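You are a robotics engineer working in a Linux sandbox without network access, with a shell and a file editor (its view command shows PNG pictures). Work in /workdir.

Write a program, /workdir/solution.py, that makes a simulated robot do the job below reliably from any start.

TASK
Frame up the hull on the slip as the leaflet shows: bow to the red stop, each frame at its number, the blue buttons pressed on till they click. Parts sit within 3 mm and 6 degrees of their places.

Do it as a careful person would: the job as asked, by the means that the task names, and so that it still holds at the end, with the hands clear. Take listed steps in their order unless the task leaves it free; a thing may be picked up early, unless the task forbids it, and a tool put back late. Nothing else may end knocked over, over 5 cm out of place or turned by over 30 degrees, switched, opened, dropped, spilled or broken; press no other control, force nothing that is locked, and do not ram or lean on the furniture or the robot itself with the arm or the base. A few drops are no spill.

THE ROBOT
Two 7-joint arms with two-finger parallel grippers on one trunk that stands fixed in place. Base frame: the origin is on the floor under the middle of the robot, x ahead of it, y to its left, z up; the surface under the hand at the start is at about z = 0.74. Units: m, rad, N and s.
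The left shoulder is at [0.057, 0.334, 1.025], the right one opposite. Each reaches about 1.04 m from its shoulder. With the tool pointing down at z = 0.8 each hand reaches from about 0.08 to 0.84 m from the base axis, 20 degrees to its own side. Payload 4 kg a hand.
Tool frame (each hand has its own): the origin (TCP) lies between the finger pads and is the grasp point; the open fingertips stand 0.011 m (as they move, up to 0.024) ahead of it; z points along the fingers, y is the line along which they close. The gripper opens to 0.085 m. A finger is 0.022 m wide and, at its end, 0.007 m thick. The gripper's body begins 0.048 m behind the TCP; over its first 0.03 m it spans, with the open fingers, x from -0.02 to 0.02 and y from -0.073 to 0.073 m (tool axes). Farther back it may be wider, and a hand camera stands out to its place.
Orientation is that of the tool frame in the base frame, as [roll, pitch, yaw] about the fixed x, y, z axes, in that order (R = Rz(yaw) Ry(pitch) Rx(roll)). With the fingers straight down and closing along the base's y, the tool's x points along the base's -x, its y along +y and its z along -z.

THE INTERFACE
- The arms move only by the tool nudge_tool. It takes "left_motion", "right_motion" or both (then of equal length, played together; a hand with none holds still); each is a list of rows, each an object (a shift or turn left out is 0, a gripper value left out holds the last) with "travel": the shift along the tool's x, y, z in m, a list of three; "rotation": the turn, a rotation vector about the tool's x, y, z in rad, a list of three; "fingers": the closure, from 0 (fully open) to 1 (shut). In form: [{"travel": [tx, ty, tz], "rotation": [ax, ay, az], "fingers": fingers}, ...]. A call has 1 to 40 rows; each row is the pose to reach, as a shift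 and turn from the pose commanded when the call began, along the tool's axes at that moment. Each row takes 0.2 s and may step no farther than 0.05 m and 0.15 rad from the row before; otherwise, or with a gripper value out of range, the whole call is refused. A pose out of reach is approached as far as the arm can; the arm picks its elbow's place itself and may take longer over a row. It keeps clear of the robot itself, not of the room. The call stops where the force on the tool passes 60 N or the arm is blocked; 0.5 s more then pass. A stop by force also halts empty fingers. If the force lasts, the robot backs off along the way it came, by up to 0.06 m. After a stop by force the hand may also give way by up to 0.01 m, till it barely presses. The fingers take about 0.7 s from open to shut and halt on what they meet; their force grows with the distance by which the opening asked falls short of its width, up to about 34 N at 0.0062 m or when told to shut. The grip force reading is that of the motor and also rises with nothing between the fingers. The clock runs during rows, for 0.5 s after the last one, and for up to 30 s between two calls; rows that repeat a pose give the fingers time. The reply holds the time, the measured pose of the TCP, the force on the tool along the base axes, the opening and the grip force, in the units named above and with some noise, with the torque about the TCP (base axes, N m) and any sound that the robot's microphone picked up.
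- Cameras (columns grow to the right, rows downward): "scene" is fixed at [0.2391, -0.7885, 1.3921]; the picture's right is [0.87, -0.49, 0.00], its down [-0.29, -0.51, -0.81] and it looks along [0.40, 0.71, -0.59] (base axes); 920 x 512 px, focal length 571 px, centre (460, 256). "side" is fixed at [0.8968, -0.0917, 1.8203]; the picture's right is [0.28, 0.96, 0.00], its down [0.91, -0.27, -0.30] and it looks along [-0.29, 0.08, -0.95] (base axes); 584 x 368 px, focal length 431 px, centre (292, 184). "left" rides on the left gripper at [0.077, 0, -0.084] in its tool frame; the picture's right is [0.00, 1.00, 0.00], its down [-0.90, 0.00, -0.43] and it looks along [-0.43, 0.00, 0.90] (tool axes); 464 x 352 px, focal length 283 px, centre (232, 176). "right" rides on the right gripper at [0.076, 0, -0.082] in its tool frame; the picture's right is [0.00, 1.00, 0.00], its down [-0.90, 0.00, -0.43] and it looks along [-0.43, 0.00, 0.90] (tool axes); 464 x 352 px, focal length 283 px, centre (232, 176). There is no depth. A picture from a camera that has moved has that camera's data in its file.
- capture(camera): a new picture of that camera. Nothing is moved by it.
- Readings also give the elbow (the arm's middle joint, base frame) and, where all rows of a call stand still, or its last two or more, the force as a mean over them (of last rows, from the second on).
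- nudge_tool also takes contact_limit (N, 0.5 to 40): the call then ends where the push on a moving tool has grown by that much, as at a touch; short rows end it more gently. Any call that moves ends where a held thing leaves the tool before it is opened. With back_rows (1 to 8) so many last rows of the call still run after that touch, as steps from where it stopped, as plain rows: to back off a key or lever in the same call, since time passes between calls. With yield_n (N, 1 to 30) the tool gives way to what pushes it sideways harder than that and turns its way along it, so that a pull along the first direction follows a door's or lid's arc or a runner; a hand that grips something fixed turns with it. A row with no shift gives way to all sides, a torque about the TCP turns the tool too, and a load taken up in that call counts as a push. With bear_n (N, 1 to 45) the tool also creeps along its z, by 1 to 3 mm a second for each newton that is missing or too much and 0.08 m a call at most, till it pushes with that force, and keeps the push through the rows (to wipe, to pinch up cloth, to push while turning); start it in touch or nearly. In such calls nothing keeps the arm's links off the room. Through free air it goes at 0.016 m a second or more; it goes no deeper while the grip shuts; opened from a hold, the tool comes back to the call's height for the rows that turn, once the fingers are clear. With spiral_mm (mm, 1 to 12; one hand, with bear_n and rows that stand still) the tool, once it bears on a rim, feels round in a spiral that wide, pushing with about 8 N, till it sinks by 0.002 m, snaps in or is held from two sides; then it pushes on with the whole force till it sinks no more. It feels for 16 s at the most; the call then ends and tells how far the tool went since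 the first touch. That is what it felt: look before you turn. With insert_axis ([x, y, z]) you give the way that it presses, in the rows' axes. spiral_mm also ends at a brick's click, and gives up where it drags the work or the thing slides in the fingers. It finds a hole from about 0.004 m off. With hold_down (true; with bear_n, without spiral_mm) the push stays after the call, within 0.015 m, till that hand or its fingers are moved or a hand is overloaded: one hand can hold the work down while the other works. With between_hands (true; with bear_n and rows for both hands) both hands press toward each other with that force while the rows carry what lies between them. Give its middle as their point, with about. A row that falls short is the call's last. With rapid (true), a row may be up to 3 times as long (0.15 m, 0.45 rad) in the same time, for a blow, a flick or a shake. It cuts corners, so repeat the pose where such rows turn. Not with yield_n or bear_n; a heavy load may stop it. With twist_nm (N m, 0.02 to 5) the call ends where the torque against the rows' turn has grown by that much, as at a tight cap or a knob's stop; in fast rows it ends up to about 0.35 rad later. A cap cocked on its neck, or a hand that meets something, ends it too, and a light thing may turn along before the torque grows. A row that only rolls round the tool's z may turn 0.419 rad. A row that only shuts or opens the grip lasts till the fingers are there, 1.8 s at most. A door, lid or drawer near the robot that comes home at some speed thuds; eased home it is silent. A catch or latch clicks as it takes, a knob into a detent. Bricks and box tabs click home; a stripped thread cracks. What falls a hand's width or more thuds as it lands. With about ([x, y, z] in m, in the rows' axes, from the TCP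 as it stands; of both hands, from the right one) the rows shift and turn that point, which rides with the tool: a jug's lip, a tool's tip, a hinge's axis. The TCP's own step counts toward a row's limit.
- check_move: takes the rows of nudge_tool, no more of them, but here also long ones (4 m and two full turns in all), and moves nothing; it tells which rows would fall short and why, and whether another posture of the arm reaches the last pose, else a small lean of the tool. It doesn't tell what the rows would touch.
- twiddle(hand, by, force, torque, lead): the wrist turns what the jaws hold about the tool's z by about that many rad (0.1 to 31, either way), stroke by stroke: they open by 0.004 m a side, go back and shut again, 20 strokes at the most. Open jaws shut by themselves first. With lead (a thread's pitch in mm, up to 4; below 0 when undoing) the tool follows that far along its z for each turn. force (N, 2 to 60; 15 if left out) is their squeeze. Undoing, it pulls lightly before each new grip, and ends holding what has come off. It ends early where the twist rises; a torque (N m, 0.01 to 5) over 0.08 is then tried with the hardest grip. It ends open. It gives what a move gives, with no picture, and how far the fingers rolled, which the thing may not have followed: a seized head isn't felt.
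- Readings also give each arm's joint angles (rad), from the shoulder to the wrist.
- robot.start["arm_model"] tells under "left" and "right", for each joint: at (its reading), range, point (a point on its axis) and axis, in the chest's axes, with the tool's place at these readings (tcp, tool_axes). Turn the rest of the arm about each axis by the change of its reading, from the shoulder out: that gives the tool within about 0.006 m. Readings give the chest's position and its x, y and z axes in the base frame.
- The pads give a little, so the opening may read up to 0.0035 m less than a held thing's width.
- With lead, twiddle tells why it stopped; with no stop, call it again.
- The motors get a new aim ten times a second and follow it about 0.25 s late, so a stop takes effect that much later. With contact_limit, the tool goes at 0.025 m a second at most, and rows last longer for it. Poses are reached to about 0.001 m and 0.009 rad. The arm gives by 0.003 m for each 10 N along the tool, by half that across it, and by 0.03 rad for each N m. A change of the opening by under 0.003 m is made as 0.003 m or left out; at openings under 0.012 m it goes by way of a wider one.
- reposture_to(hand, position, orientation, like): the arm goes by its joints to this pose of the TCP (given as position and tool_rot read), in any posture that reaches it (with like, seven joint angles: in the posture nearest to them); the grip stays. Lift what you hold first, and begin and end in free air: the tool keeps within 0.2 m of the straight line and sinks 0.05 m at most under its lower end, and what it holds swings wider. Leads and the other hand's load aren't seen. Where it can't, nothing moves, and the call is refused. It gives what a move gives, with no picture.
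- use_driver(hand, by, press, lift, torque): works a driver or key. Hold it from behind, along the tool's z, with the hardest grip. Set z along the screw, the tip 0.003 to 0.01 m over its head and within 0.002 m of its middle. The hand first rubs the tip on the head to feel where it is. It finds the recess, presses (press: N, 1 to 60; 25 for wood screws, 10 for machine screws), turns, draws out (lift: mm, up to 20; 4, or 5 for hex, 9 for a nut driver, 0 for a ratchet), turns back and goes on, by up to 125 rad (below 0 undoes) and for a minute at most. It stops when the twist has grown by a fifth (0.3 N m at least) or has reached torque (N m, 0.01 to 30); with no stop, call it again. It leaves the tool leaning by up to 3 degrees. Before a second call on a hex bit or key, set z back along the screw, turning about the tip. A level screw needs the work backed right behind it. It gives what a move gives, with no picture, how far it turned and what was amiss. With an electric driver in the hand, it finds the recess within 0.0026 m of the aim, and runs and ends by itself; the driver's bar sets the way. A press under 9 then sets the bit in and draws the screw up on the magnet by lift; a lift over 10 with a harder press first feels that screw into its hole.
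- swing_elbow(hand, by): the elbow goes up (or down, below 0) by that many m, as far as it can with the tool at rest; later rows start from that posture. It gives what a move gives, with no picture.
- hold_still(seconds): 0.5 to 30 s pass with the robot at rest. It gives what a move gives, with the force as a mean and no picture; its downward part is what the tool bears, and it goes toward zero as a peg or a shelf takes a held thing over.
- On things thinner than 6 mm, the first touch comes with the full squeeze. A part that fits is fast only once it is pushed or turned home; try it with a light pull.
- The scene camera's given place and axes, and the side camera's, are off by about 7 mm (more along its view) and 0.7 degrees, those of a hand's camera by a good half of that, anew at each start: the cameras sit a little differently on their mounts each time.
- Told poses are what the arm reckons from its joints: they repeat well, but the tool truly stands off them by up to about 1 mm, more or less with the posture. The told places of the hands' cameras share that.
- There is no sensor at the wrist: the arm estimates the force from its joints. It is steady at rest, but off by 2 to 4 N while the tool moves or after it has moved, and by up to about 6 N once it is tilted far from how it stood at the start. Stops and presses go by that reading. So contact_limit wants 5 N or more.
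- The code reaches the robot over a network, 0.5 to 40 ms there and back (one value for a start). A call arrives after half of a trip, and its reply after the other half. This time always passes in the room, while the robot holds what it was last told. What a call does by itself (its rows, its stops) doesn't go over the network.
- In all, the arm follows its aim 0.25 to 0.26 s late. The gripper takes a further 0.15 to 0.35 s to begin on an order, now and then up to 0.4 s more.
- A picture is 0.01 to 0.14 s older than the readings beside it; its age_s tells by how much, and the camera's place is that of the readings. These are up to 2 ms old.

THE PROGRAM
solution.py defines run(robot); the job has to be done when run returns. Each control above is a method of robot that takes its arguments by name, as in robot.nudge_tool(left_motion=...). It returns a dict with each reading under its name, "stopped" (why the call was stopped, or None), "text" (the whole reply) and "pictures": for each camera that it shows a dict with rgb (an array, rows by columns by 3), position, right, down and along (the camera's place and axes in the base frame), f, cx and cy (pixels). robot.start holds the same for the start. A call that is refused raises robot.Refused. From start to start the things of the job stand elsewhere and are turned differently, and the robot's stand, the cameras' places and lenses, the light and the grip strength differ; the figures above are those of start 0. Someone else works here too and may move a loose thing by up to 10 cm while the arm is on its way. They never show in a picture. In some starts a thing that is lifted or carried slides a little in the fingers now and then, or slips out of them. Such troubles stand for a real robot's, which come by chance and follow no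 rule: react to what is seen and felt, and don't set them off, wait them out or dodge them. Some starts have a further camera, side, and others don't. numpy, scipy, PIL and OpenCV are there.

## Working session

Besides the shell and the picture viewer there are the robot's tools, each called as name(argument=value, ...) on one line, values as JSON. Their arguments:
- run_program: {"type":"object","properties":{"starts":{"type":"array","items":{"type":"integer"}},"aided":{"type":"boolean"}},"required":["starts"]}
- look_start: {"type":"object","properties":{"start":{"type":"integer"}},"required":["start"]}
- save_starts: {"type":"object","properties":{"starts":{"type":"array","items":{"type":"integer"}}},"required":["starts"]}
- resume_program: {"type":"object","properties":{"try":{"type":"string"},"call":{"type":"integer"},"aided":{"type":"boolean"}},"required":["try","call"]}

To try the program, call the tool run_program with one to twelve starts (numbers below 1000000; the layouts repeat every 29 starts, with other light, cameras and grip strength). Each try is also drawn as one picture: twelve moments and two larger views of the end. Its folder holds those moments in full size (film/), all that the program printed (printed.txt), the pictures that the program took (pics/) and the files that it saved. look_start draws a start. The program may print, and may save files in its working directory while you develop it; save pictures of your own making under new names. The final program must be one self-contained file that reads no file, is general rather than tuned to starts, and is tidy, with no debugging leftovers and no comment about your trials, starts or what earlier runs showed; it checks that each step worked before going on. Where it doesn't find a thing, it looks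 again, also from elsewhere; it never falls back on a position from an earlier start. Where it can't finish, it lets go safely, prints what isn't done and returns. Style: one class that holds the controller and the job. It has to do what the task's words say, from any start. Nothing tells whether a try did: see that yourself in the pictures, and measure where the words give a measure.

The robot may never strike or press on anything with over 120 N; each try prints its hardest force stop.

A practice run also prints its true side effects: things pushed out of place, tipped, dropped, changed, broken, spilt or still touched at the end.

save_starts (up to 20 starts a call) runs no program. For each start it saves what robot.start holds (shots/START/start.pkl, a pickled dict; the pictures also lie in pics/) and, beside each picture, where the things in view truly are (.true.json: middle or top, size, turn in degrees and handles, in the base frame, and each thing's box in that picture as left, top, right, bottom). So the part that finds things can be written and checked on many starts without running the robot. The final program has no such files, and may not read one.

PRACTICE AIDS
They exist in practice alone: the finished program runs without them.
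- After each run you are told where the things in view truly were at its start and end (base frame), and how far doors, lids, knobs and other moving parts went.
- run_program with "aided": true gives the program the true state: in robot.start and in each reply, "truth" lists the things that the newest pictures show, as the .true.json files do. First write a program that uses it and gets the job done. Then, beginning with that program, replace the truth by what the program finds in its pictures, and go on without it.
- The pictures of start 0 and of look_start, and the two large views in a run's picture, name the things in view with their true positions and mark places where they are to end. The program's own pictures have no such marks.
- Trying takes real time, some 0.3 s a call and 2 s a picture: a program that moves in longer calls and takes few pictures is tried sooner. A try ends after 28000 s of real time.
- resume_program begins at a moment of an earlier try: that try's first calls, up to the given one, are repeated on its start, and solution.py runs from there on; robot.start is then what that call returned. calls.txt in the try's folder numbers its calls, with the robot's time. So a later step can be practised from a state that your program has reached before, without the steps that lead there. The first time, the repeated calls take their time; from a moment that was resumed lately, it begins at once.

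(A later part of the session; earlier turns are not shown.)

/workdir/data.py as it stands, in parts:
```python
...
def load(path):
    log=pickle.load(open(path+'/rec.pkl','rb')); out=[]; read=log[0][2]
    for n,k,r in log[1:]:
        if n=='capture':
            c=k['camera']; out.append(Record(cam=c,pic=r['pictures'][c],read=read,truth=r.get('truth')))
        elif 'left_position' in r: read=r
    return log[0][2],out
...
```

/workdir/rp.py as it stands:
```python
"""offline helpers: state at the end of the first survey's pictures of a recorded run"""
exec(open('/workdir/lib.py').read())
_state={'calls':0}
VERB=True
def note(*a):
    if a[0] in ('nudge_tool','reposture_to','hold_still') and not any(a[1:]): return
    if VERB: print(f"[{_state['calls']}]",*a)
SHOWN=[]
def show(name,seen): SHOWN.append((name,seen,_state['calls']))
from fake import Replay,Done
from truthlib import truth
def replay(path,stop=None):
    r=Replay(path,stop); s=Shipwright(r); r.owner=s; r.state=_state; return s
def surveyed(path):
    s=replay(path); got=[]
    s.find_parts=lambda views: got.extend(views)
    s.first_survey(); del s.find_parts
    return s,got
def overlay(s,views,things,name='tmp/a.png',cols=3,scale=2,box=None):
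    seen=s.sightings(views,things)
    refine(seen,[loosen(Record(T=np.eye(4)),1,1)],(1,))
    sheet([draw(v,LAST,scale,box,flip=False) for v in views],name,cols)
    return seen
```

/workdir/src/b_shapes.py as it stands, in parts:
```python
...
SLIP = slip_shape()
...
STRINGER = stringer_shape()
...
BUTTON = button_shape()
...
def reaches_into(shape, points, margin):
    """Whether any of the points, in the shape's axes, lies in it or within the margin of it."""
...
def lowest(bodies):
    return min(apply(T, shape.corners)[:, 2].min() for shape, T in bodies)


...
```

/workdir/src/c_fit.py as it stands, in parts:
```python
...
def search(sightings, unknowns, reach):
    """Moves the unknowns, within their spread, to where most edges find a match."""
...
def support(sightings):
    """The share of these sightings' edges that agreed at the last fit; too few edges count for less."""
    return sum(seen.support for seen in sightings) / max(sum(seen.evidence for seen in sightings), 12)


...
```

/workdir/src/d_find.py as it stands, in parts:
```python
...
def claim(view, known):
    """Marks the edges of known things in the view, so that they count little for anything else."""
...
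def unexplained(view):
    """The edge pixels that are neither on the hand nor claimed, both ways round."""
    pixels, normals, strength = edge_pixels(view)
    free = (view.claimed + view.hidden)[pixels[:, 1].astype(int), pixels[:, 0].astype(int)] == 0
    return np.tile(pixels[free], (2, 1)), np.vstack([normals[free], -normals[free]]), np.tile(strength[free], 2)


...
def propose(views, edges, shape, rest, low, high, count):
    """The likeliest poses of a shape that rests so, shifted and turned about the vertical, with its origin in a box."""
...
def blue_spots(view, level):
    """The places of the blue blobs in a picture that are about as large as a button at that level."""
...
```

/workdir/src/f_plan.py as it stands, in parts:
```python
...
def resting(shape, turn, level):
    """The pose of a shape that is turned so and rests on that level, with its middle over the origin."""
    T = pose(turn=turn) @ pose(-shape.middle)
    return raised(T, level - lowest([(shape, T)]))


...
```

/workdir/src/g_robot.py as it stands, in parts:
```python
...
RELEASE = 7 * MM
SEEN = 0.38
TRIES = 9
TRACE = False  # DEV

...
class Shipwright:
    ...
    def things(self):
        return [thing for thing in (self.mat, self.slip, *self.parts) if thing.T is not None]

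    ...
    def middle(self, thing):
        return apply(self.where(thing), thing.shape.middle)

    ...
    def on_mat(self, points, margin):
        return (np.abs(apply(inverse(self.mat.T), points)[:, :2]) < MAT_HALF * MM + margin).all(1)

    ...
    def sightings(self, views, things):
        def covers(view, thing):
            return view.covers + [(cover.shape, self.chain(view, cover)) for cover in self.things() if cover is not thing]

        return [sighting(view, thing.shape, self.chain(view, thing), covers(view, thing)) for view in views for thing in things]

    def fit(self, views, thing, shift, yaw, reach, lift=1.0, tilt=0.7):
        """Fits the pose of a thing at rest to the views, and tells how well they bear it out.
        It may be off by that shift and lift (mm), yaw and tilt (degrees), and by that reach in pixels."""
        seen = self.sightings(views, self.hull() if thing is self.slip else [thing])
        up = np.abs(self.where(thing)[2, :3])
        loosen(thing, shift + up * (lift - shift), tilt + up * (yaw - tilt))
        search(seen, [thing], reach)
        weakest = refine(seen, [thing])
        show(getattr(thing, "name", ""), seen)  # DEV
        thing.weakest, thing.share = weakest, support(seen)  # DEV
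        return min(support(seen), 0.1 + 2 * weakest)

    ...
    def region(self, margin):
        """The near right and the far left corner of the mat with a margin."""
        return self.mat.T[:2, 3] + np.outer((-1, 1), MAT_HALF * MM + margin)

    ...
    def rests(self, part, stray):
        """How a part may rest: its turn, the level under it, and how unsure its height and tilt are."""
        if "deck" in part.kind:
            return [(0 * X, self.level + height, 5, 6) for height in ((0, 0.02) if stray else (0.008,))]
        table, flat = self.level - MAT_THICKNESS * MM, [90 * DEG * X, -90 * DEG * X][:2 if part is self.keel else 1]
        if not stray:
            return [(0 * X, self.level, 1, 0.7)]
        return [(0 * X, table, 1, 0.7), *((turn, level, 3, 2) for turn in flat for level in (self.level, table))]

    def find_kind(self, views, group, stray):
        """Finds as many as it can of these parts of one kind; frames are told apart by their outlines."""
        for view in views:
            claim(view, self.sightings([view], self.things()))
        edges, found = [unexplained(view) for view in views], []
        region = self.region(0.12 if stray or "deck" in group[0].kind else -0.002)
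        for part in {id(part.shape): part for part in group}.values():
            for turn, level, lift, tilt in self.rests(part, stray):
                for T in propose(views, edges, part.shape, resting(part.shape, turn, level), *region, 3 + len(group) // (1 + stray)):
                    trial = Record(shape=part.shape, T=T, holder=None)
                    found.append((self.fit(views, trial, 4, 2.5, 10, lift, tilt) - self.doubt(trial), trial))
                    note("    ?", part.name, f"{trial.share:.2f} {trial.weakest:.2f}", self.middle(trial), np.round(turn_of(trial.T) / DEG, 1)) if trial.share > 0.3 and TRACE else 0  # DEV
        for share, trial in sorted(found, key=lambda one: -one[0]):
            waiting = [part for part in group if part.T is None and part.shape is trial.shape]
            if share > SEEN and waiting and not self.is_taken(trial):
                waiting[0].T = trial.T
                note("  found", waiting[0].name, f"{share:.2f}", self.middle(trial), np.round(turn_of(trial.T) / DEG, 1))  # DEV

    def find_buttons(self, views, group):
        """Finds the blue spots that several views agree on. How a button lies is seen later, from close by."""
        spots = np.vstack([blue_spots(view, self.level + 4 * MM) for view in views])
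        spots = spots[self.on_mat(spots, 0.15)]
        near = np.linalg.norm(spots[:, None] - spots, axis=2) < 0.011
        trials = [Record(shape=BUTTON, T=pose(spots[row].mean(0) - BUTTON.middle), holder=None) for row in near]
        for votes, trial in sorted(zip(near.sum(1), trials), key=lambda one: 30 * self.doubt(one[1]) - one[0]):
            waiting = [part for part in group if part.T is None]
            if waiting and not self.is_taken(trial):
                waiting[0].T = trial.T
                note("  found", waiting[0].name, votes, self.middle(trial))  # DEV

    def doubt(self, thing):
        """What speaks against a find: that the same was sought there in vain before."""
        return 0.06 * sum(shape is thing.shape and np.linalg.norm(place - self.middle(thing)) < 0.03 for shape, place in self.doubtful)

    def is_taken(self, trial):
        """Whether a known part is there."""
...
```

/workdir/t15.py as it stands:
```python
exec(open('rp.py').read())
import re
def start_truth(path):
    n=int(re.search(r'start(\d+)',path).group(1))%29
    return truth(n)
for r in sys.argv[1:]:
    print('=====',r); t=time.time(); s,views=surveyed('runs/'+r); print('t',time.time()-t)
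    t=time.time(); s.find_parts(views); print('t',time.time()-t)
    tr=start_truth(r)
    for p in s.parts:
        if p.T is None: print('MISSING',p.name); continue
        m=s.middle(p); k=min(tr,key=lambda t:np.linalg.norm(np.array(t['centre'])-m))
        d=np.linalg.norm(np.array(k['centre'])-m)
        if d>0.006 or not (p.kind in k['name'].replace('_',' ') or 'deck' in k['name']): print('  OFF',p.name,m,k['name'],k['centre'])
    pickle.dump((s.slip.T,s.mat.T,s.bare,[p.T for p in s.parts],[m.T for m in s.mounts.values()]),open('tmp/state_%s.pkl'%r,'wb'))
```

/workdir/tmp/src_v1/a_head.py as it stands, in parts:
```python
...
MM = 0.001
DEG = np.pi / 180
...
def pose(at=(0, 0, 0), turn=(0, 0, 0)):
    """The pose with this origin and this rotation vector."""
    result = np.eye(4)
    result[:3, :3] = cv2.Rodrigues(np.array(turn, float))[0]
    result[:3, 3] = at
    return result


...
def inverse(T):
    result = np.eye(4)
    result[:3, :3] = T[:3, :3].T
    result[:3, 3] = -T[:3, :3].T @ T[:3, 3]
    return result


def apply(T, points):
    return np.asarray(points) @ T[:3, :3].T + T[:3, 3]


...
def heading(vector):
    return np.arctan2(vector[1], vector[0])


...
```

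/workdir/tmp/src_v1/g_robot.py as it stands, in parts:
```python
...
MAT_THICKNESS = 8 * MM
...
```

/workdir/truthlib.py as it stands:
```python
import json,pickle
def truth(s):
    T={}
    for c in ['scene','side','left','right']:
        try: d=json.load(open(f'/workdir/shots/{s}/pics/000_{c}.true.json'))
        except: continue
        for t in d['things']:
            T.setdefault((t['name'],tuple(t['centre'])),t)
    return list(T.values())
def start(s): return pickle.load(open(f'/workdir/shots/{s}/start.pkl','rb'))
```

```bash
cd /workdir && python - <<'EOF'
p='src/g_robot.py'; s=open(p).read()
s=s.replace('''        if "deck" in part.kind:
            return [(0 * X, self.level + height, 5, 6) for height in ((0, 0.02) if stray else (0.008,))]
        table, flat = self.level - MAT_THICKNESS * MM, [90 * DEG * X, -90 * DEG * X][:2 if part is self.keel else 1]
        if not stray:
            return [(0 * X, self.level, 1, 0.7)]
        return [(0 * X, table, 1, 0.7), *((turn, level, 3, 2) for turn in flat for level in (self.level, table))]
''','''        if "deck" in part.kind:
            return [(0 * X, self.level + height, 5, 6) for height in (0.008, 0, 0.02)[:3 if stray else 1]]
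        levels = [self.level, self.level - MAT_THICKNESS * MM][:2 if stray else 1]
        flat = [90 * DEG * X, -90 * DEG * X][:2 if part is self.keel else 1] if stray else []
        return [(0 * X, level, 1, 0.7) for level in levels] + [(turn, level, 3, 2) for turn in flat for level in levels]
''')
s=s.replace("            if share > SEEN and waiting and not self.is_taken(trial):","            if share > (SEEN if stray else SURE) and waiting and not self.is_taken(trial):")
s=s.replace("SEEN = 0.38\n","SEEN = 0.38\nSURE = 0.5\n")
s=s.replace('''        spots = np.vstack([blue_spots(view, self.level + 4 * MM) for view in views])
        spots = spots[self.on_mat(spots, 0.15)]
        near = np.linalg.norm(spots[:, None] - spots, axis=2) < 0.011
        trials = [Record(shape=BUTTON, T=pose(spots[row].mean(0) - BUTTON.middle), holder=None) for row in near]
        for votes, trial in sorted(zip(near.sum(1), trials), key=lambda one: 30 * self.doubt(one[1]) - one[0]):
''','''        spots = np.vstack([blue_spots(view, self.level + 4 * MM) for view in views])
        spots = spots[self.on_mat(spots, 0.15)]
        near = np.linalg.norm(spots[:, None] - spots, axis=2) < 0.011
        on_slip = np.array([reaches_into(SLIP, apply(inverse(self.slip.T), spot[None]), 0.015) for spot in spots])
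        trials = [Record(shape=BUTTON, T=pose(spots[row].mean(0) - BUTTON.middle), holder=None) for row in near]
        for votes, trial in sorted(zip(near.sum(1) * (1 - 0.8 * on_slip), trials), key=lambda one: 30 * self.doubt(one[1]) - one[0]):
''')
open(p,'w').write(s)
EOF
(python t15.py 012_start27 012_start7 > tmp/o1.txt 2>&1 &) ; python t15.py 010_start8 011_start8 > tmp/o2.txt 2>&1; sleep 45; cat tmp/o1.txt tmp/o2.txt | grep -v "found frame" | cut -c1-220; python -c "
from truthlib import *
for t in truth(8): print(t)
" | cut -c1-250
```

```text
===== 012_start27
[20] slip [0.79 0.22 0.26 0.28 0.04 0.11 0.12 0.15 0.38 0.26 0.54 0.31 0.57 0.1  0.38 0.65 0.11 0.14 0.13 0.02 0.11 0.05 0.18 0.32] [0.77 0.48 0.56 0.5  0.55]
[44] calibration 0.77 [0.587 0.065 0.768] [ 0.852  2.194  4.269 -1.371  0.749 -6.807] [ 1.457  4.38   7.578  3.764  2.161 -6.52 ]
[44] mat 0.73 [0.515 0.065 0.748] [-0.   -0.   -0.02]
t 16.149436712265015
[44]   found keel 0.57 [0.479 0.062 0.786] [ -0.   -0.1 -90. ]
[44]   found aft deck 0.59 [ 0.473 -0.253  0.767] [ -0.8  -0.5 -89.7]
[44]   found fore deck 0.60 [ 0.637 -0.325  0.765] [ -10.6    4.7 -169.9]
[44]   found port stringer 0.61 [0.439 0.07  0.755] [-0.1 -0.  90. ]
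[44]   found aft button 4.0 [ 0.357 -0.179  0.752]
[44]   found fore button 3.0 [ 0.372 -0.319  0.752]
t 39.52424359321594
MISSING starboard stringer
===== 012_start7
[20] slip [0.73 0.2  0.21 0.38 0.13 0.2  0.13 0.15 0.25 0.35 0.16 0.16 0.44 0.2  0.33 0.69 0.15 0.11 0.16 0.15 0.22 0.36 0.08 0.13] [0.77 0.48 0.48 0.5  0.54]
[44] calibration 0.78 [0.587 0.115 0.768] [-0.063  2.656 -3.737 -7.134 -5.384 -7.741] [-4.8   -0.881  2.074  5.008 -2.475 -4.596]
[44] mat 0.72 [0.515 0.115 0.748] [-0.    -0.     0.019]
t 15.934548139572144
[44]   found keel 0.62 [0.479 0.112 0.786] [ -0.2  -0.  -90. ]
[44]   found aft deck 0.76 [ 0.473 -0.204  0.767] [ -0.4   0.1 -89.9]
[44]   found fore deck 0.73 [ 0.659 -0.271  0.763] [6.2 1.6 5.7]
[44]   found port stringer 0.54 [ 0.615 -0.332  0.739] [ -0.2 124.1 130.3]
[44]   found starboard stringer 0.48 [0.403 0.029 0.756] [ 0.8  1.3 90.8]
[44]   found aft button 2.0 [ 0.366 -0.313  0.752]
[44]   found fore button 2.0 [ 0.343 -0.176  0.752]
t 35.97243046760559
  OFF port stringer [ 0.615 -0.332  0.739] fore deck [0.66, -0.27, 0.762]
===== 010_start8
[20] slip [ 0.73  0.3   0.27  0.25  0.11  0.16  0.14  0.24  0.23  0.39 -0.07 -0.15  0.41  0.02  0.29  0.66  0.14 -0.03  0.27  0.1   0.2   0.12  0.2   0.29] [0.74 0.44 0.49 0.5  0.51]
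[47] calibration 0.75 [0.487 0.015 0.767] [-4.048  2.738 -5.673  6.585  4.031 -1.214] [ 0.436 -3.563  5.164  5.157 -0.187 -6.241]
[47] mat 0.68 [0.415 0.015 0.747] [-0.    -0.     0.056]
t 14.772968292236328
[47]   found keel 0.56 [0.379 0.012 0.785] [ -0.   -0.1 -90. ]
[47]   found aft deck 0.71 [ 0.373 -0.303  0.766] [ -0.9   0.1 -89.8]
[47]   found fore deck 0.70 [ 0.503 -0.307  0.766] [ -1.1   0.  -90.3]
[47]   found port stringer 0.62 [ 0.277 -0.042  0.755] [ 2.4  1.5 71.4]
[47]   found starboard stringer 0.61 [0.338 0.02  0.754] [ 0.4  0.7 90.1]
[47]   found aft button 3.0 [ 0.282 -0.351  0.751]
[47]   found fore button 3.0 [ 0.277 -0.417  0.751]
t 32.42854189872742
  OFF aft button [ 0.282 -0.351  0.751] deck button [0.286, -0.348, 0.755]
===== 011_start8
[20] slip [ 0.73  0.3   0.27  0.25  0.15  0.24  0.12  0.14  0.39  0.29  0.24  0.24  0.41  0.02  0.29  0.66  0.14  0.09  0.24  0.24  0.17  0.12 -0.1  -0.04] [0.73 0.44 0.48 0.5  0.51]
[47] calibration 0.75 [0.487 0.015 0.767] [-4.045  2.761 -5.672  6.805  4.015 -1.115] [ 0.432 -3.528  5.16   5.548 -0.155 -6.205]
[47] mat 0.68 [0.415 0.015 0.747] [-0.    -0.     0.068]
t 13.99149489402771
[47]   found keel 0.56 [0.379 0.012 0.785] [ -0.   -0.1 -90. ]
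[47]   found aft deck 0.73 [ 0.373 -0.303  0.766] [ -0.9   0.1 -89.9]
[47]   found fore deck 0.71 [ 0.503 -0.307  0.766] [ -0.9   0.1 -90.2]
[47]   found port stringer 0.62 [ 0.277 -0.042  0.754] [ 2.2  1.4 71.4]
[47]   found starboard stringer 0.62 [0.338 0.02  0.754] [ 0.4  0.8 90.1]
[47]   found aft button 3.0 [ 0.282 -0.351  0.751]
[47]   found fore button 3.0 [ 0.277 -0.417  0.751]
t 33.10059189796448
  OFF aft button [ 0.282 -0.351  0.751] deck button [0.286, -0.348, 0.755]
{'name': 'building slip', 'centre': [0.487, 0.015, 0.763], 'size': [0.38, 0.09, 0.03], 'yaw': -90.0, 'tilt': 0, 'foot_top_z': [0.748, 0.778], 'box': [474, 205, 562, 326]}
{'name': 'keel', 'centre': [0.379, 0.012, 0.785], 'size': [0.34, 0.004, 0.075], 'yaw': -90.0, 'tilt': 0, 'foot_top_z': [0.748, 0.823], 'box': [446, 199, 474, 303]}
{'name': 'hull frame', 'centre': [0.353, 0.364, 0.773], 'size': [0.004, 0.072, 0.05], 'yaw': -90.0, 'tilt': 0, 'foot_top_z': [0.748, 0.798], 'box': [413, 167, 442, 183]}
{'name': 'hull frame', 'centre': [0.477, 0.321, 0.773], 'size': [0.004, 0.084, 0.05], 'yaw': -90.0, 'tilt': 0, 'foot_top_z': [0.748, 0.798], 'box': [463, 171, 497, 187]}
{'name': 'hull frame', 'centre': [0.353, 0.278, 0.773], 'size': [0.004, 0.092, 0.05], 'yaw': -90.0, 'tilt': 0, 'foot_top_z': [0.748, 0.798], 'box': [412, 183, 451, 203]}
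{'name': 'hull frame', 'centre': [0.477, 0.407, 0.773], 'size': [0.004, 0.1, 0.05], 'yaw': -90.0, 'tilt': 0, 'foot_top_z': [0.748, 0.798], 'box': [455, 156, 493, 174]}
{'name': 'hull frame', 'centre': [0.477, 0.278, 0.773], 'size': [0.004, 0.096, 0.05], 'yaw': -90.0, 'tilt': 0, 'foot_top_z': [0.748, 0.798], 'box': [463, 179, 503, 199]}
{'name': 'hull frame', 'centre': [0.353, 0.321, 0.773], 'size': [0.004, 0.088, 0.05], 'yaw': -90.0, 'tilt': 0, 'foot_top_z': [0.748, 0.798], 'box': [411, 175, 448, 191]}
{'name': 'hull frame', 'centre': [0.477, 0.364, 0.773], 'size': [0.004, 0.078, 0.05], 'yaw': -90.0, 'tilt': 0, 'foot_top_z': [0.748, 0.798], 'box': [461, 164, 492, 179]}
{'name': 'hull frame', 'centre': [0.353, 0.407, 0.773], 'size': [0.004, 0.062, 0.05], 'yaw': -90.0, 'tilt': 0, 'foot_top_z': [0.748, 0.798], 'box': [414, 160, 438, 169]}
{'name': 'stringer', 'centre': [0.278, -0.042, 0.756], 'size': [0.256, 0.004, 0.016], 'yaw': -108.0, 'tilt': 0, 'foot_top_z': [0.748, 0.763], 'box': [390, 245, 426, 336]}
{'name': 'stringer', 'centre': [0.339, 0.02, 0.756], 'size': [0.256, 0.004, 0.016], 'yaw': -90.0, 'tilt': 0, 'foot_top_z': [0.748, 0.763], 'box': [431, 227, 448, 308]}
{'name': 'aft deck', 'centre': [0.373, -0.303, 0.765], 'size': [0.161, 0.102, 0.019], 'yaw': -90.0, 'tilt': 0, 'foot_top_z': [0.756, 0.775], 'box': [454, 344, 531, 437]}
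{'name': 'fore deck', 'centre': [0.503, -0.307, 0.765], 'size': [0.175, 0.098, 0.019], 'yaw': -90.0, 'tilt': 0, 'foot_top_z': [0.756, 0.775], 'box': [524, 334, 596, 427]}
{'name': 'deck button', 'centre': [0.286, -0.348, 0.755], 'size': [0.017, 0.017, 0.015], 'yaw': -16.0, 'tilt': 0, 'foot_top_z': [0.748, 0.763], 'box': [424, 411, 437, 428]}
{'name': 'deck button', 'centre': [0.281, -0.414, 0.755], 'size': [0.017, 0.017, 0.015], 'yaw': -41.0, 'tilt': 0, 'foot_top_z': [0.748, 0.763], 'box': [425, 453, 438, 471]}
```

```bash
cd /workdir && cat > t16.py <<'EOF'
exec(open('rp.py').read())
import re
r=sys.argv[1]; n=int(re.search(r'start(\d+)',r).group(1))%29
VERB=False
s,views=surveyed('runs/'+r)
st=pickle.load(open('tmp/state_%s.pkl'%r,'rb'))
for p,T in zip(s.parts,st[3]): p.T=None if p.kind=='stringer' else T
VERB=True; TRACE=True
group=[p for p in s.parts if p.kind=='stringer']
tr=[t for t in truth(n) if t['name']=='stringer']; print(tr)
for stray in (False,True):
    s.find_kind(views,group,stray)
    for p in group: p.T=None
for p,t in zip(group,tr):
    p.T=pose(t['centre'],t['yaw']*DEG*Z)@pose(-STRINGER.middle); print('true fit',s.fit(views,p,1,0.5,4),p.share,p.weakest,s.middle(p))
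seen=overlay(s,views,group,cols=4,scale=1)
print([round(support([x]),2) for x in seen])
EOF
python t16.py 012_start27 | cut -c1-200; cp tmp/a.png tmp/b.png;  python t16.py 012_start7 | cut -c1-200
```

```text
[{'name': 'stringer', 'centre': [0.355, 0.023, 0.748], 'size': [0.256, 0.004, 0.016], 'yaw': -89.0, 'tilt': 0, 'foot_top_z': [0.74, 0.755], 'box': [392, 207, 463, 268]}, {'name': 'stringer', 'centre':
[44]     ? starboard stringer 0.61 0.27 [0.439 0.07  0.755] [-0.1 -0.  90. ]
[44]     ? starboard stringer 0.37 -0.00 [0.439 0.135 0.755] [ 0.3  0.  89.9]
[44]     ? starboard stringer 0.34 -0.08 [0.439 0.001 0.755] [-0.   0.9 90.3]
[44]     ? starboard stringer 0.54 0.17 [0.363 0.035 0.754] [ 1.  -0.6 89.9]
[44]   found port stringer 0.61 [0.439 0.07  0.755] [-0.1 -0.  90. ]
[44]     ? starboard stringer 0.61 0.27 [0.439 0.07  0.755] [-0.1 -0.  90. ]
[44]     ? starboard stringer 0.35 0.19 [0.737 0.047 0.742] [72.9 71.  66.4]
[44]     ? starboard stringer 0.35 0.17 [0.738 0.116 0.744] [72.3 70.5 66.7]
[44]     ? starboard stringer 0.31 0.14 [0.343 0.575 0.746] [73.2 65.8 70.9]
[44]     ? starboard stringer 0.33 0.13 [ 0.734 -0.029  0.745] [70.6 70.  64.2]
[44]     ? starboard stringer 0.35 0.21 [0.737 0.043 0.743] [72.4 70.8 66. ]
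[44]     ? starboard stringer 0.32 0.16 [0.34  0.534 0.741] [71.9 67.7 69.9]
[44]     ? starboard stringer 0.35 0.20 [0.74  0.11  0.739] [70.5 68.1 69.7]
[44]     ? starboard stringer 0.31 0.10 [0.341 0.601 0.743] [70.4 67.7 70.4]
[44]   found port stringer 0.61 [0.439 0.07  0.755] [-0.1 -0.  90. ]
true fit 0.6542997296526398 0.6542997296526398 0.5755342784735145 [0.354 0.023 0.747]
true fit 0.6060254658782642 0.6060254658782642 0.27231800663911315 [0.439 0.07  0.755]
[{'name': 'stringer', 'centre': [0.403, 0.03, 0.756], 'size': [0.256, 0.004, 0.016], 'yaw': 91.0, 'tilt': 0, 'foot_top_z': [0.748, 0.763], 'box': [387, 264, 434, 348]}, {'name': 'stringer', 'centre': 
[44]     ? starboard stringer 0.64 0.19 [0.515 0.055 0.756] [ 0.3  0.4 85.9]
[44]     ? starboard stringer 0.59 0.19 [0.403 0.029 0.756] [ 0.8  1.3 90.8]
[44]     ? starboard stringer 0.46 0.33 [0.402 0.089 0.755] [ 1.   2.4 91.2]
[44]     ? starboard stringer 0.55 -0.00 [ 0.511 -0.009  0.756] [-0.1  0.1 85.9]
[44]     ? starboard stringer 0.31 -0.23 [0.52  0.122 0.756] [ 0.5  0.4 85.8]
[44]     ? starboard stringer 0.64 0.19 [0.515 0.055 0.756] [ 0.3  0.4 85.9]
[44]     ? starboard stringer 0.59 0.19 [0.403 0.029 0.756] [ 0.8  1.3 90.8]
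[44]     ? starboard stringer 0.46 0.33 [0.402 0.089 0.755] [ 1.   2.4 91.2]
[44]     ? starboard stringer 0.52 -0.15 [0.514 0.042 0.756] [-0.3 -0.1 85.9]
[44]     ? starboard stringer 0.65 0.18 [0.403 0.029 0.756] [ 0.8  1.3 90.8]
[44]     ? starboard stringer 0.33 0.20 [0.684 0.216 0.748] [70.8 73.9 74.2]
[44]     ? starboard stringer 0.32 0.19 [0.691 0.142 0.743] [70.7 75.9 70. ]
[44]     ? starboard stringer 0.32 0.16 [0.684 0.244 0.743] [66.7 71.3 73.2]
[44]     ? starboard stringer 0.33 0.20 [0.691 0.148 0.743] [69.9 74.8 71.1]
[44]     ? starboard stringer 0.54 0.27 [ 0.615 -0.332  0.739] [ -0.2 124.1 130.3]
[44]   found port stringer 0.54 [ 0.615 -0.332  0.739] [ -0.2 124.1 130.3]
[44]   found starboard stringer 0.48 [0.403 0.029 0.756] [ 0.8  1.3 90.8]
true fit 0.47107608464375306 0.591537274088063 0.18553804232187654 [0.403 0.029 0.756]
true fit 0.47727447342802887 0.6360919686864088 0.18863723671401444 [0.515 0.055 0.756]Traceback (most recent call last):
  File "/workdir/t16.py", line 16, in <module>
    seen=overlay(s,views,group,cols=4,scale=1)
  File "<string>", line 21, in overlay
  File "/workdir/src/c_fit.py", line 188, in refine
    return np.linalg.eigvals(np.linalg.solve(whole + 1e-4 * np.trace(whole) * np.eye(3), agreed)).real.min()
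                             ~~~~~~~~~~~~~~~^^^^^^^^^^^^^^^^^^^^^^^^^^^^^^^^^^^^^^^^^^^^^^^^^^^^
    r = gufunc(a, b, signature=signature)
    raise LinAlgError("Singular matrix")
numpy.linalg.LinAlgError: Singular matrix
Traceback (most recent call last):
  File "/workdir/t16.py", line 16, in <module>
    seen=overlay(s,views,group,cols=4,scale=1)
  File "<string>", line 21, in overlay
  File "/workdir/src/c_fit.py", line 188, in refine
    return np.linalg.eigvals(np.linalg.solve(whole + 1e-4 * np.trace(whole) * np.eye(3), agreed)).real.min()
                             ~~~~~~~~~~~~~~~^^^^^^^^^^^^^^^^^^^^^^^^^^^^^^^^^^^^^^^^^^^^^^^^^^^^
numpy.linalg.LinAlgError: Singular matrix
```

View /workdir/tmp/b.png

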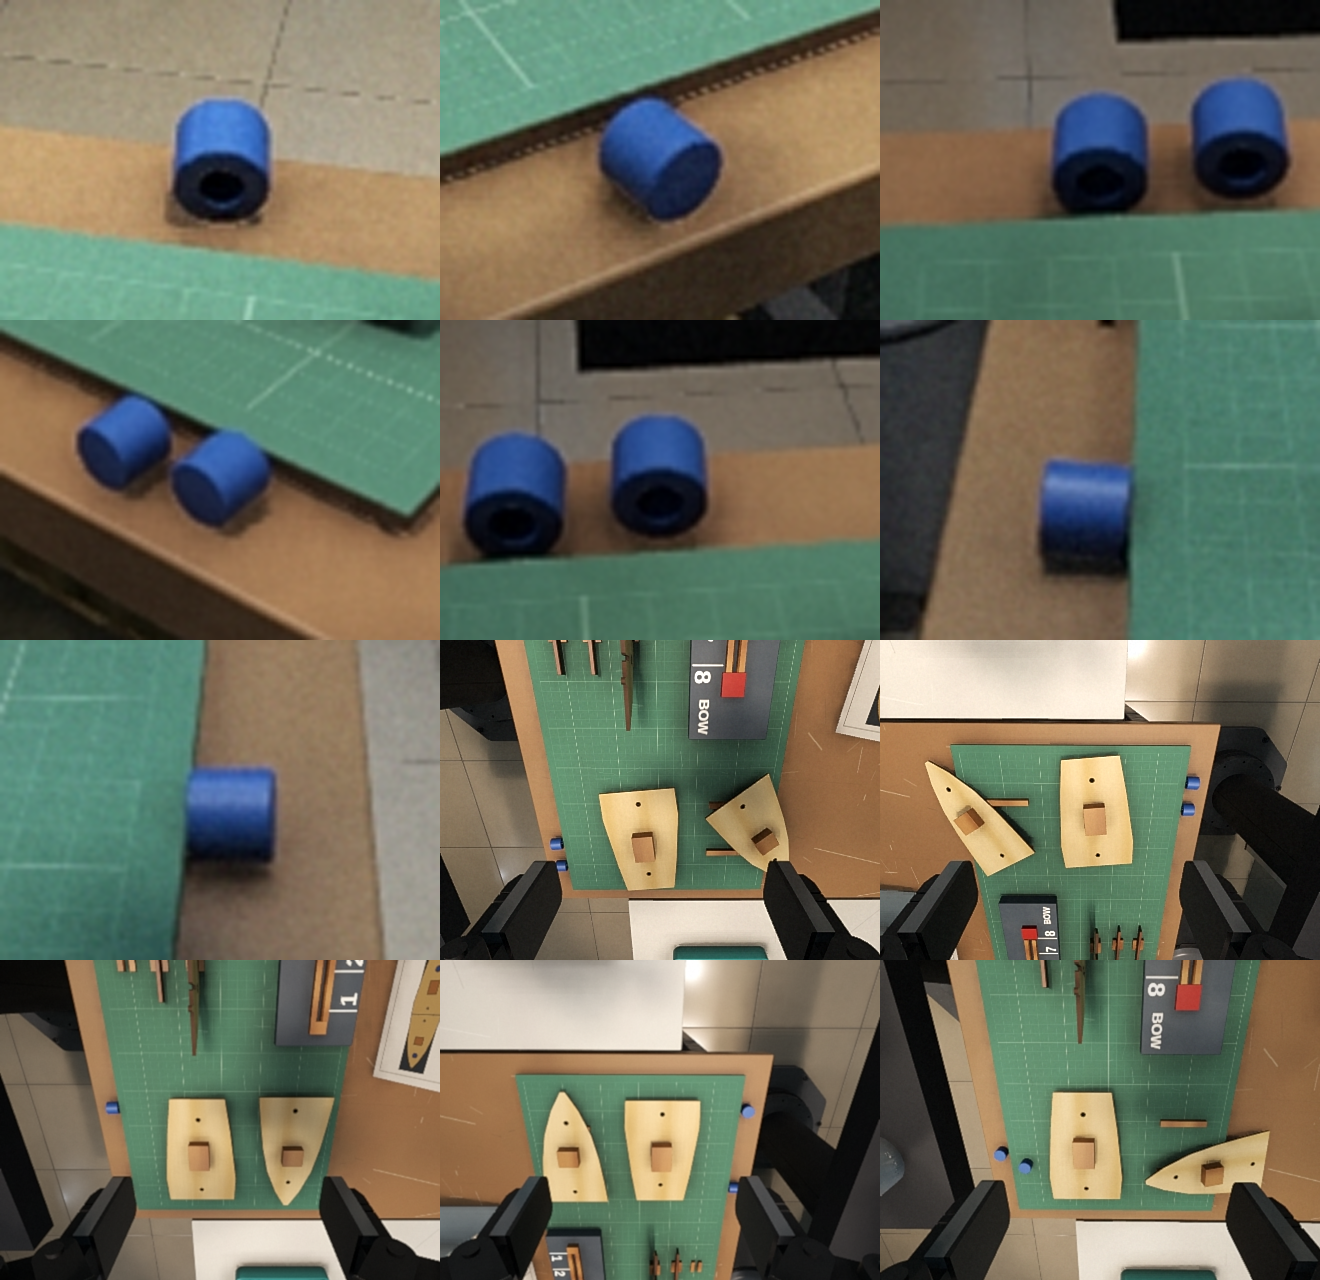

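```bash
cd /workdir && sed -i 's/    refine(seen,\[loosen(Record(T=np.eye(4)),1,1)\],(1,))/    keep=things[0].T; refine(seen,[loosen(things[0],0.001,0.001)],(1,)); things[0].T=keep/' rp.py && cat > t16.py <<'EOF'
exec(open('rp.py').read())
import re
r=sys.argv[1]; n=int(re.search(r'start(\d+)',r).group(1))%29
VERB=False
s,views=surveyed('runs/'+r)
st=pickle.load(open('tmp/state_%s.pkl'%r,'rb'))
for p,T in zip(s.parts,st[3]): p.T=None if p.kind=='stringer' else T
VERB=True; TRACE=True
group=[p for p in s.parts if p.kind=='stringer']
tr=[t for t in truth(n) if t['name']=='stringer']
for view in views: claim(view, s.sightings([view], s.things()))
edges=[unexplained(v) for v in views]
for T in propose(views,edges,STRINGER,resting(STRINGER,0*X,s.level-0.008),*s.region(0.12),10): print(apply(T,STRINGER.middle),heading(T[:,0])/DEG)
for p,t in zip(group,tr):
    p.T=pose(t['centre'],t['yaw']*DEG*Z)@pose(-STRINGER.middle); print('true fit',s.fit(views,p,1,0.5,4),p.share,p.weakest,s.middle(p))
seen=overlay(s,views,group,cols=4,scale=1)
print([round(support([x]),2) for x in seen])
EOF
python t16.py 012_start27 | cut -c1-200
```

```text
[ 0.647 -0.393  0.748] 1.342869832337867
[ 0.713 -0.393  0.748] 1.342869832337867
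[ 0.577 -0.391  0.748] 1.342869832337867
[ 0.491 -0.393  0.748] 178.6016877009363
[ 0.779 -0.393  0.748] 178.6016877009363
[0.433 0.067 0.748] 89.97227876663709
[0.747 0.113 0.748] 89.97227876663709
[0.737 0.037 0.748] 88.62940893429922
[ 0.735 -0.029  0.748] 89.97227876663709
[0.357 0.025 0.748] 91.31514859897496
true fit 0.6542997296526398 0.6542997296526398 0.5755342784735145 [0.354 0.023 0.747]
true fit 0.6060254658782642 0.6060254658782642 0.27231800663911315 [0.439 0.07  0.755]
[np.float64(0.7), np.float64(0.7), 0.0, np.float64(0.71), np.float64(0.65), np.float64(0.55), np.float64(0.52), np.float64(0.56), np.float64(0.61), np.float64(0.24), np.float64(0.36), np.float64(0.3),
```

View /workdir/tmp/a.png

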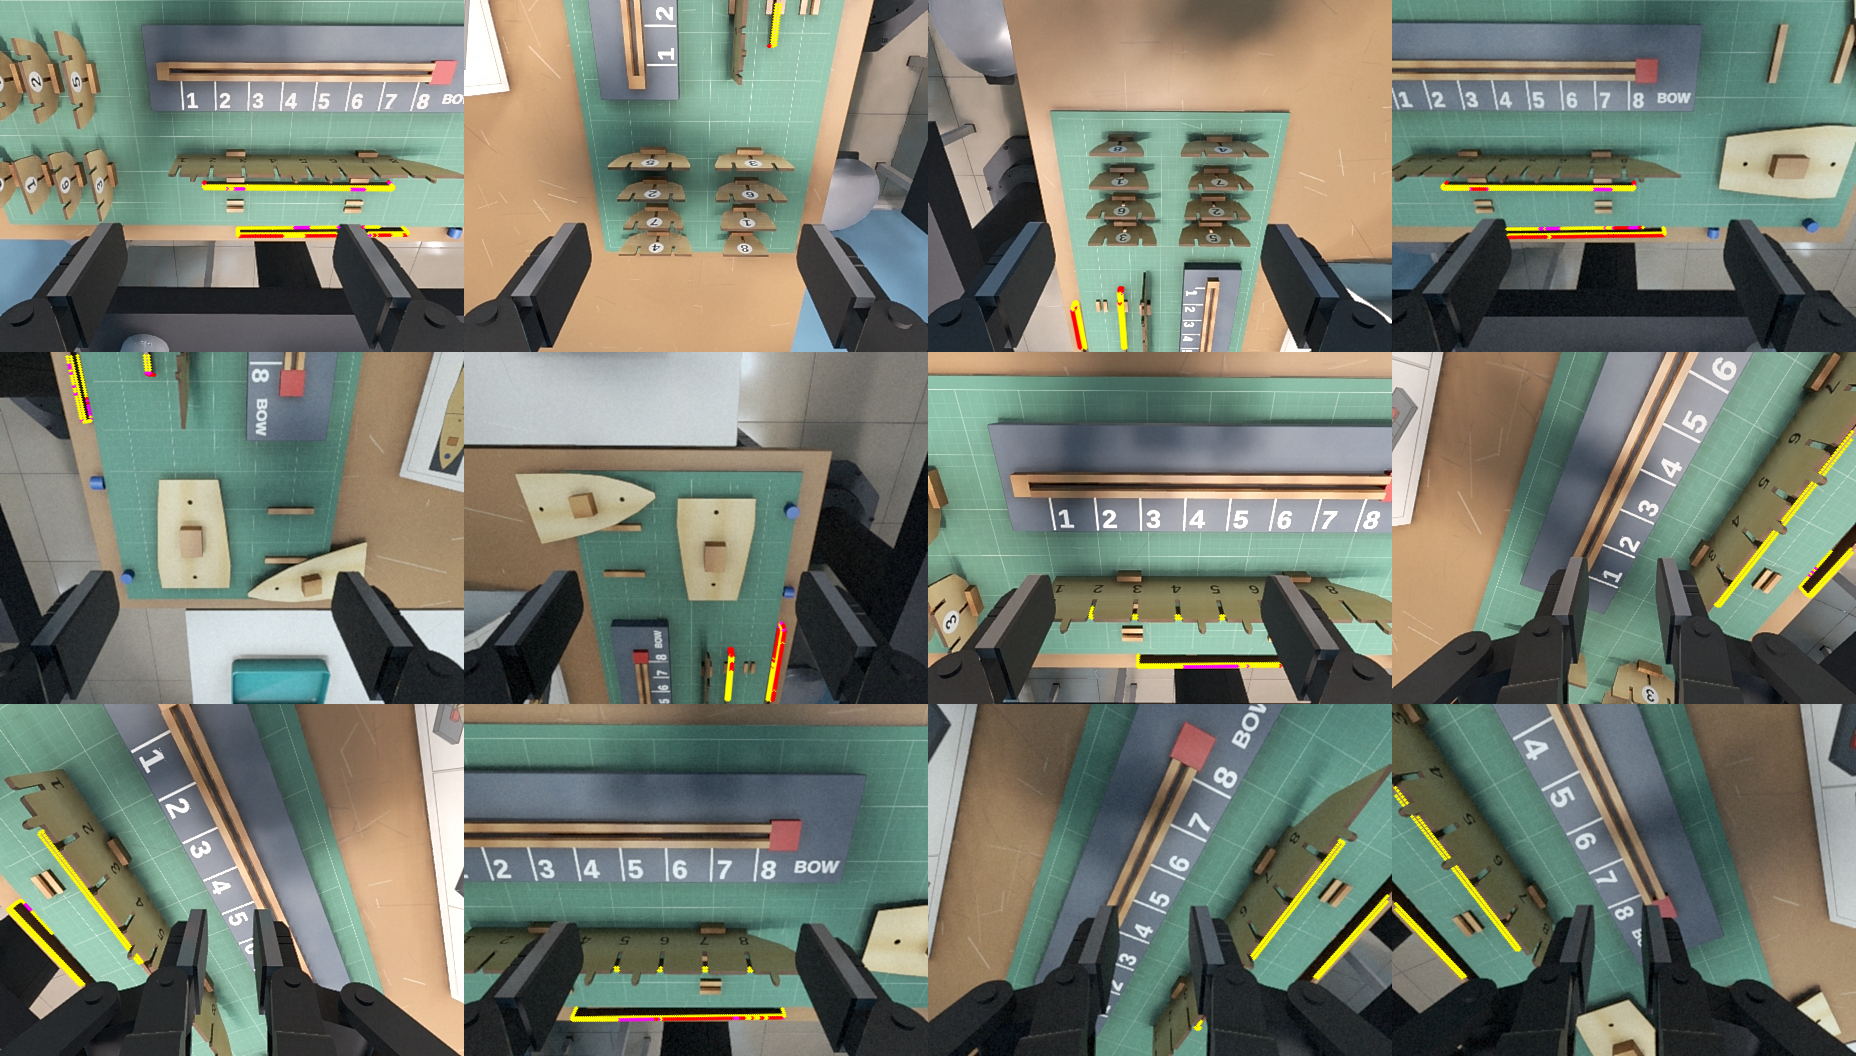

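```bash
cd /workdir && python - <<'EOF'
p='src/g_robot.py'; s=open(p).read()
s=s.replace("return min(support(seen), 0.1 + 2 * weakest)","return support(seen) - max(0, 0.2 - weakest)")
s=s.replace("SURE = 0.5\n","SURE = 0.55\n")
s=s.replace('''        for part in {id(part.shape): part for part in group}.values():
''','''        count = 12 if group[0].kind == "stringer" else 3 + len(group) // (1 + stray)
        for part in {id(part.shape): part for part in group}.values():
''')
s=s.replace("*region, 3 + len(group) // (1 + stray)):","*region, count):")
s=s.replace('''                    found.append((self.fit(views, trial, 4, 2.5, 10, lift, tilt) - self.doubt(trial), trial))
''','''                    found.append((self.fit(views, trial, 4, 2.5, 10, lift, tilt) - self.doubt(trial), trial))
''')
s=s.replace('''        """What speaks against a find: that the same was sought there in vain before."""
        return 0.06 * sum(shape is thing.shape and np.linalg.norm(place - self.middle(thing)) < 0.03 for shape, place in self.doubtful)
''','''        """What speaks against a find: it is sunk in the mat or hangs beside it, or the same was sought there in vain."""
        middle, height = self.middle(thing), lowest([(thing.shape, thing.T)]) - self.level
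        unlikely = height < -5 * MM if self.on_mat(middle[None], 0)[0] else height > -3 * MM
        in_vain = sum(shape is thing.shape and np.linalg.norm(place - middle) < 0.03 for shape, place in self.doubtful)
        return 0.06 * (in_vain + unlikely)
''')
open(p,'w').write(s)
EOF
(python t15.py 012_start27 012_start7 012_start18 > tmp/o1.txt 2>&1 &) ; python t15.py 012_start9 011_start8 012_start3 012_start5 > tmp/o2.txt 2>&1; sleep 5; cat tmp/o1.txt tmp/o2.txt | grep -E "=====|stringer|button|MISS|OFF|^t|Error" | cut -c1-220
```

```text
===== 012_start27
t 16.298879146575928
[44]   found port stringer 0.61 [0.439 0.07  0.755] [-0.1 -0.  90. ]
[44]   found starboard stringer 0.65 [0.354 0.023 0.747] [ 2.2  1.4 90.5]
[44]   found aft button 4.0 [ 0.357 -0.179  0.752]
[44]   found fore button 3.0 [ 0.372 -0.319  0.752]
t 55.2664053440094
===== 012_start7
t 16.1048424243927
[44]   found port stringer 0.62 [0.515 0.055 0.756] [ 0.3  0.4 85.9]
[44]   found starboard stringer 0.58 [0.403 0.029 0.756] [ 0.8  1.3 90.8]
[44]   found aft button 2.0 [ 0.366 -0.313  0.752]
[44]   found fore button 2.0 [ 0.343 -0.176  0.752]
t 37.67997407913208
===== 012_start18
t 13.063804388046265
[44]   found port stringer 0.71 [ 0.338 -0.112  0.755] [ 0.4  0.5 89. ]
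[44]   found starboard stringer 0.61 [ 0.389 -0.08   0.755] [ 0.3  0.4 90. ]
[44]   found aft button 3.0 [ 0.302 -0.475  0.752]
[44]   found fore button 3.0 [ 0.298 -0.451  0.752]
t 34.50625729560852
===== 012_start9
t 14.319693803787231
[44]   found port stringer 0.59 [0.439 0.07  0.756] [ 1.1  0.9 89.9]
[44]   found starboard stringer 0.66 [0.333 0.312 0.744] [61.6 75.2 78.7]
[44]   found aft button 2.0 [ 0.356 -0.317  0.752]
[44]   found fore button 2.0 [ 0.359 -0.189  0.752]
t 49.83959650993347
===== 011_start8
t 14.737622737884521
[47]   found port stringer 0.62 [ 0.277 -0.042  0.754] [ 2.2  1.4 71.4]
[47]   found starboard stringer 0.62 [0.338 0.02  0.754] [ 0.4  0.8 90.1]
[47]   found aft button 3.0 [ 0.282 -0.351  0.751]
[47]   found fore button 3.0 [ 0.277 -0.417  0.751]
t 39.19062304496765
  OFF frame 8 [ 0.611 -0.446  0.764] fore deck [0.503, -0.307, 0.765]
  OFF aft button [ 0.282 -0.351  0.751] deck button [0.286, -0.348, 0.755]
===== 012_start3
t 14.77231502532959
[44]   found port stringer 0.67 [0.359 0.303 0.756] [  0.7  -0.3 179.5]
[44]   found starboard stringer 0.65 [0.339 0.02  0.755] [ 0.4  0.5 90. ]
[44]   found aft button 3.0 [ 0.286 -0.333  0.752]
[44]   found fore button 3.0 [ 0.256 -0.316  0.752]
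t 32.75514769554138
===== 012_start5
t 12.183277606964111
[44]   found port stringer 0.66 [0.489 0.12  0.755] [-0.   0.1 90. ]
[44]   found starboard stringer 0.65 [0.452 0.12  0.755] [ 0.8  0.9 90. ]
[44]   found aft button 4.0 [ 0.408 -0.228  0.752]
[44]   found fore button 3.0 [ 0.407 -0.267  0.752]
t 25.537428855895996
```

```bash
cd /workdir && grep -A20 "011_start8" tmp/o2.txt | grep frame | cut -c1-200; cat > t17.py <<'EOF'
exec(open('rp.py').read())
r='011_start8'
VERB=False
s,views=surveyed('runs/'+r)
st=pickle.load(open('tmp/state_%s.pkl'%r,'rb'))
for p,T in zip(s.parts,st[3]): p.T=T
f=s.parts[8]; T=f.T; f.T=None
for view in views: claim(view, s.sightings([view], s.things()))
f.T=T
print(s.fit(views,f,1,1,4),f.share,f.weakest)
seen=overlay(s,views[:6],[f],cols=3,scale=1)
print([(round(x.support,1),round(x.evidence,1)) for x in seen])
EOF
python t17.py
```

```text
[47]   found frame 1 0.66 [0.352 0.364 0.773] [-0.3  0.6  0.6]
[47]   found frame 2 0.65 [0.476 0.321 0.773] [-0.8 -0.1 -0.1]
[47]   found frame 7 0.64 [0.476 0.364 0.773] [-0.6 -0.3 -0.2]
[47]   found frame 3 0.64 [0.352 0.278 0.773] [-0.6  0.3  0.5]
[47]   found frame 6 0.64 [0.352 0.321 0.774] [   0.1   -0.1 -179.7]
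[47]   found frame 5 0.62 [0.476 0.278 0.773] [ -0.3   0.6 179.8]
[47]   found frame 4 0.55 [0.476 0.407 0.773] [ 0.1 -0.1  0. ]
[47]   found frame 8 0.58 [ 0.611 -0.446  0.764] [6.3 0.6 4.1]
0.7210073765008079 0.7210073765008079 0.3930926365388733
[(0.0, 0.0), (0.0, 0.0), (0.0, 0.0), (0.0, 0.0), (np.float64(-2.0), np.float64(7.9)), (np.float64(86.0), np.float64(122.1))]
```

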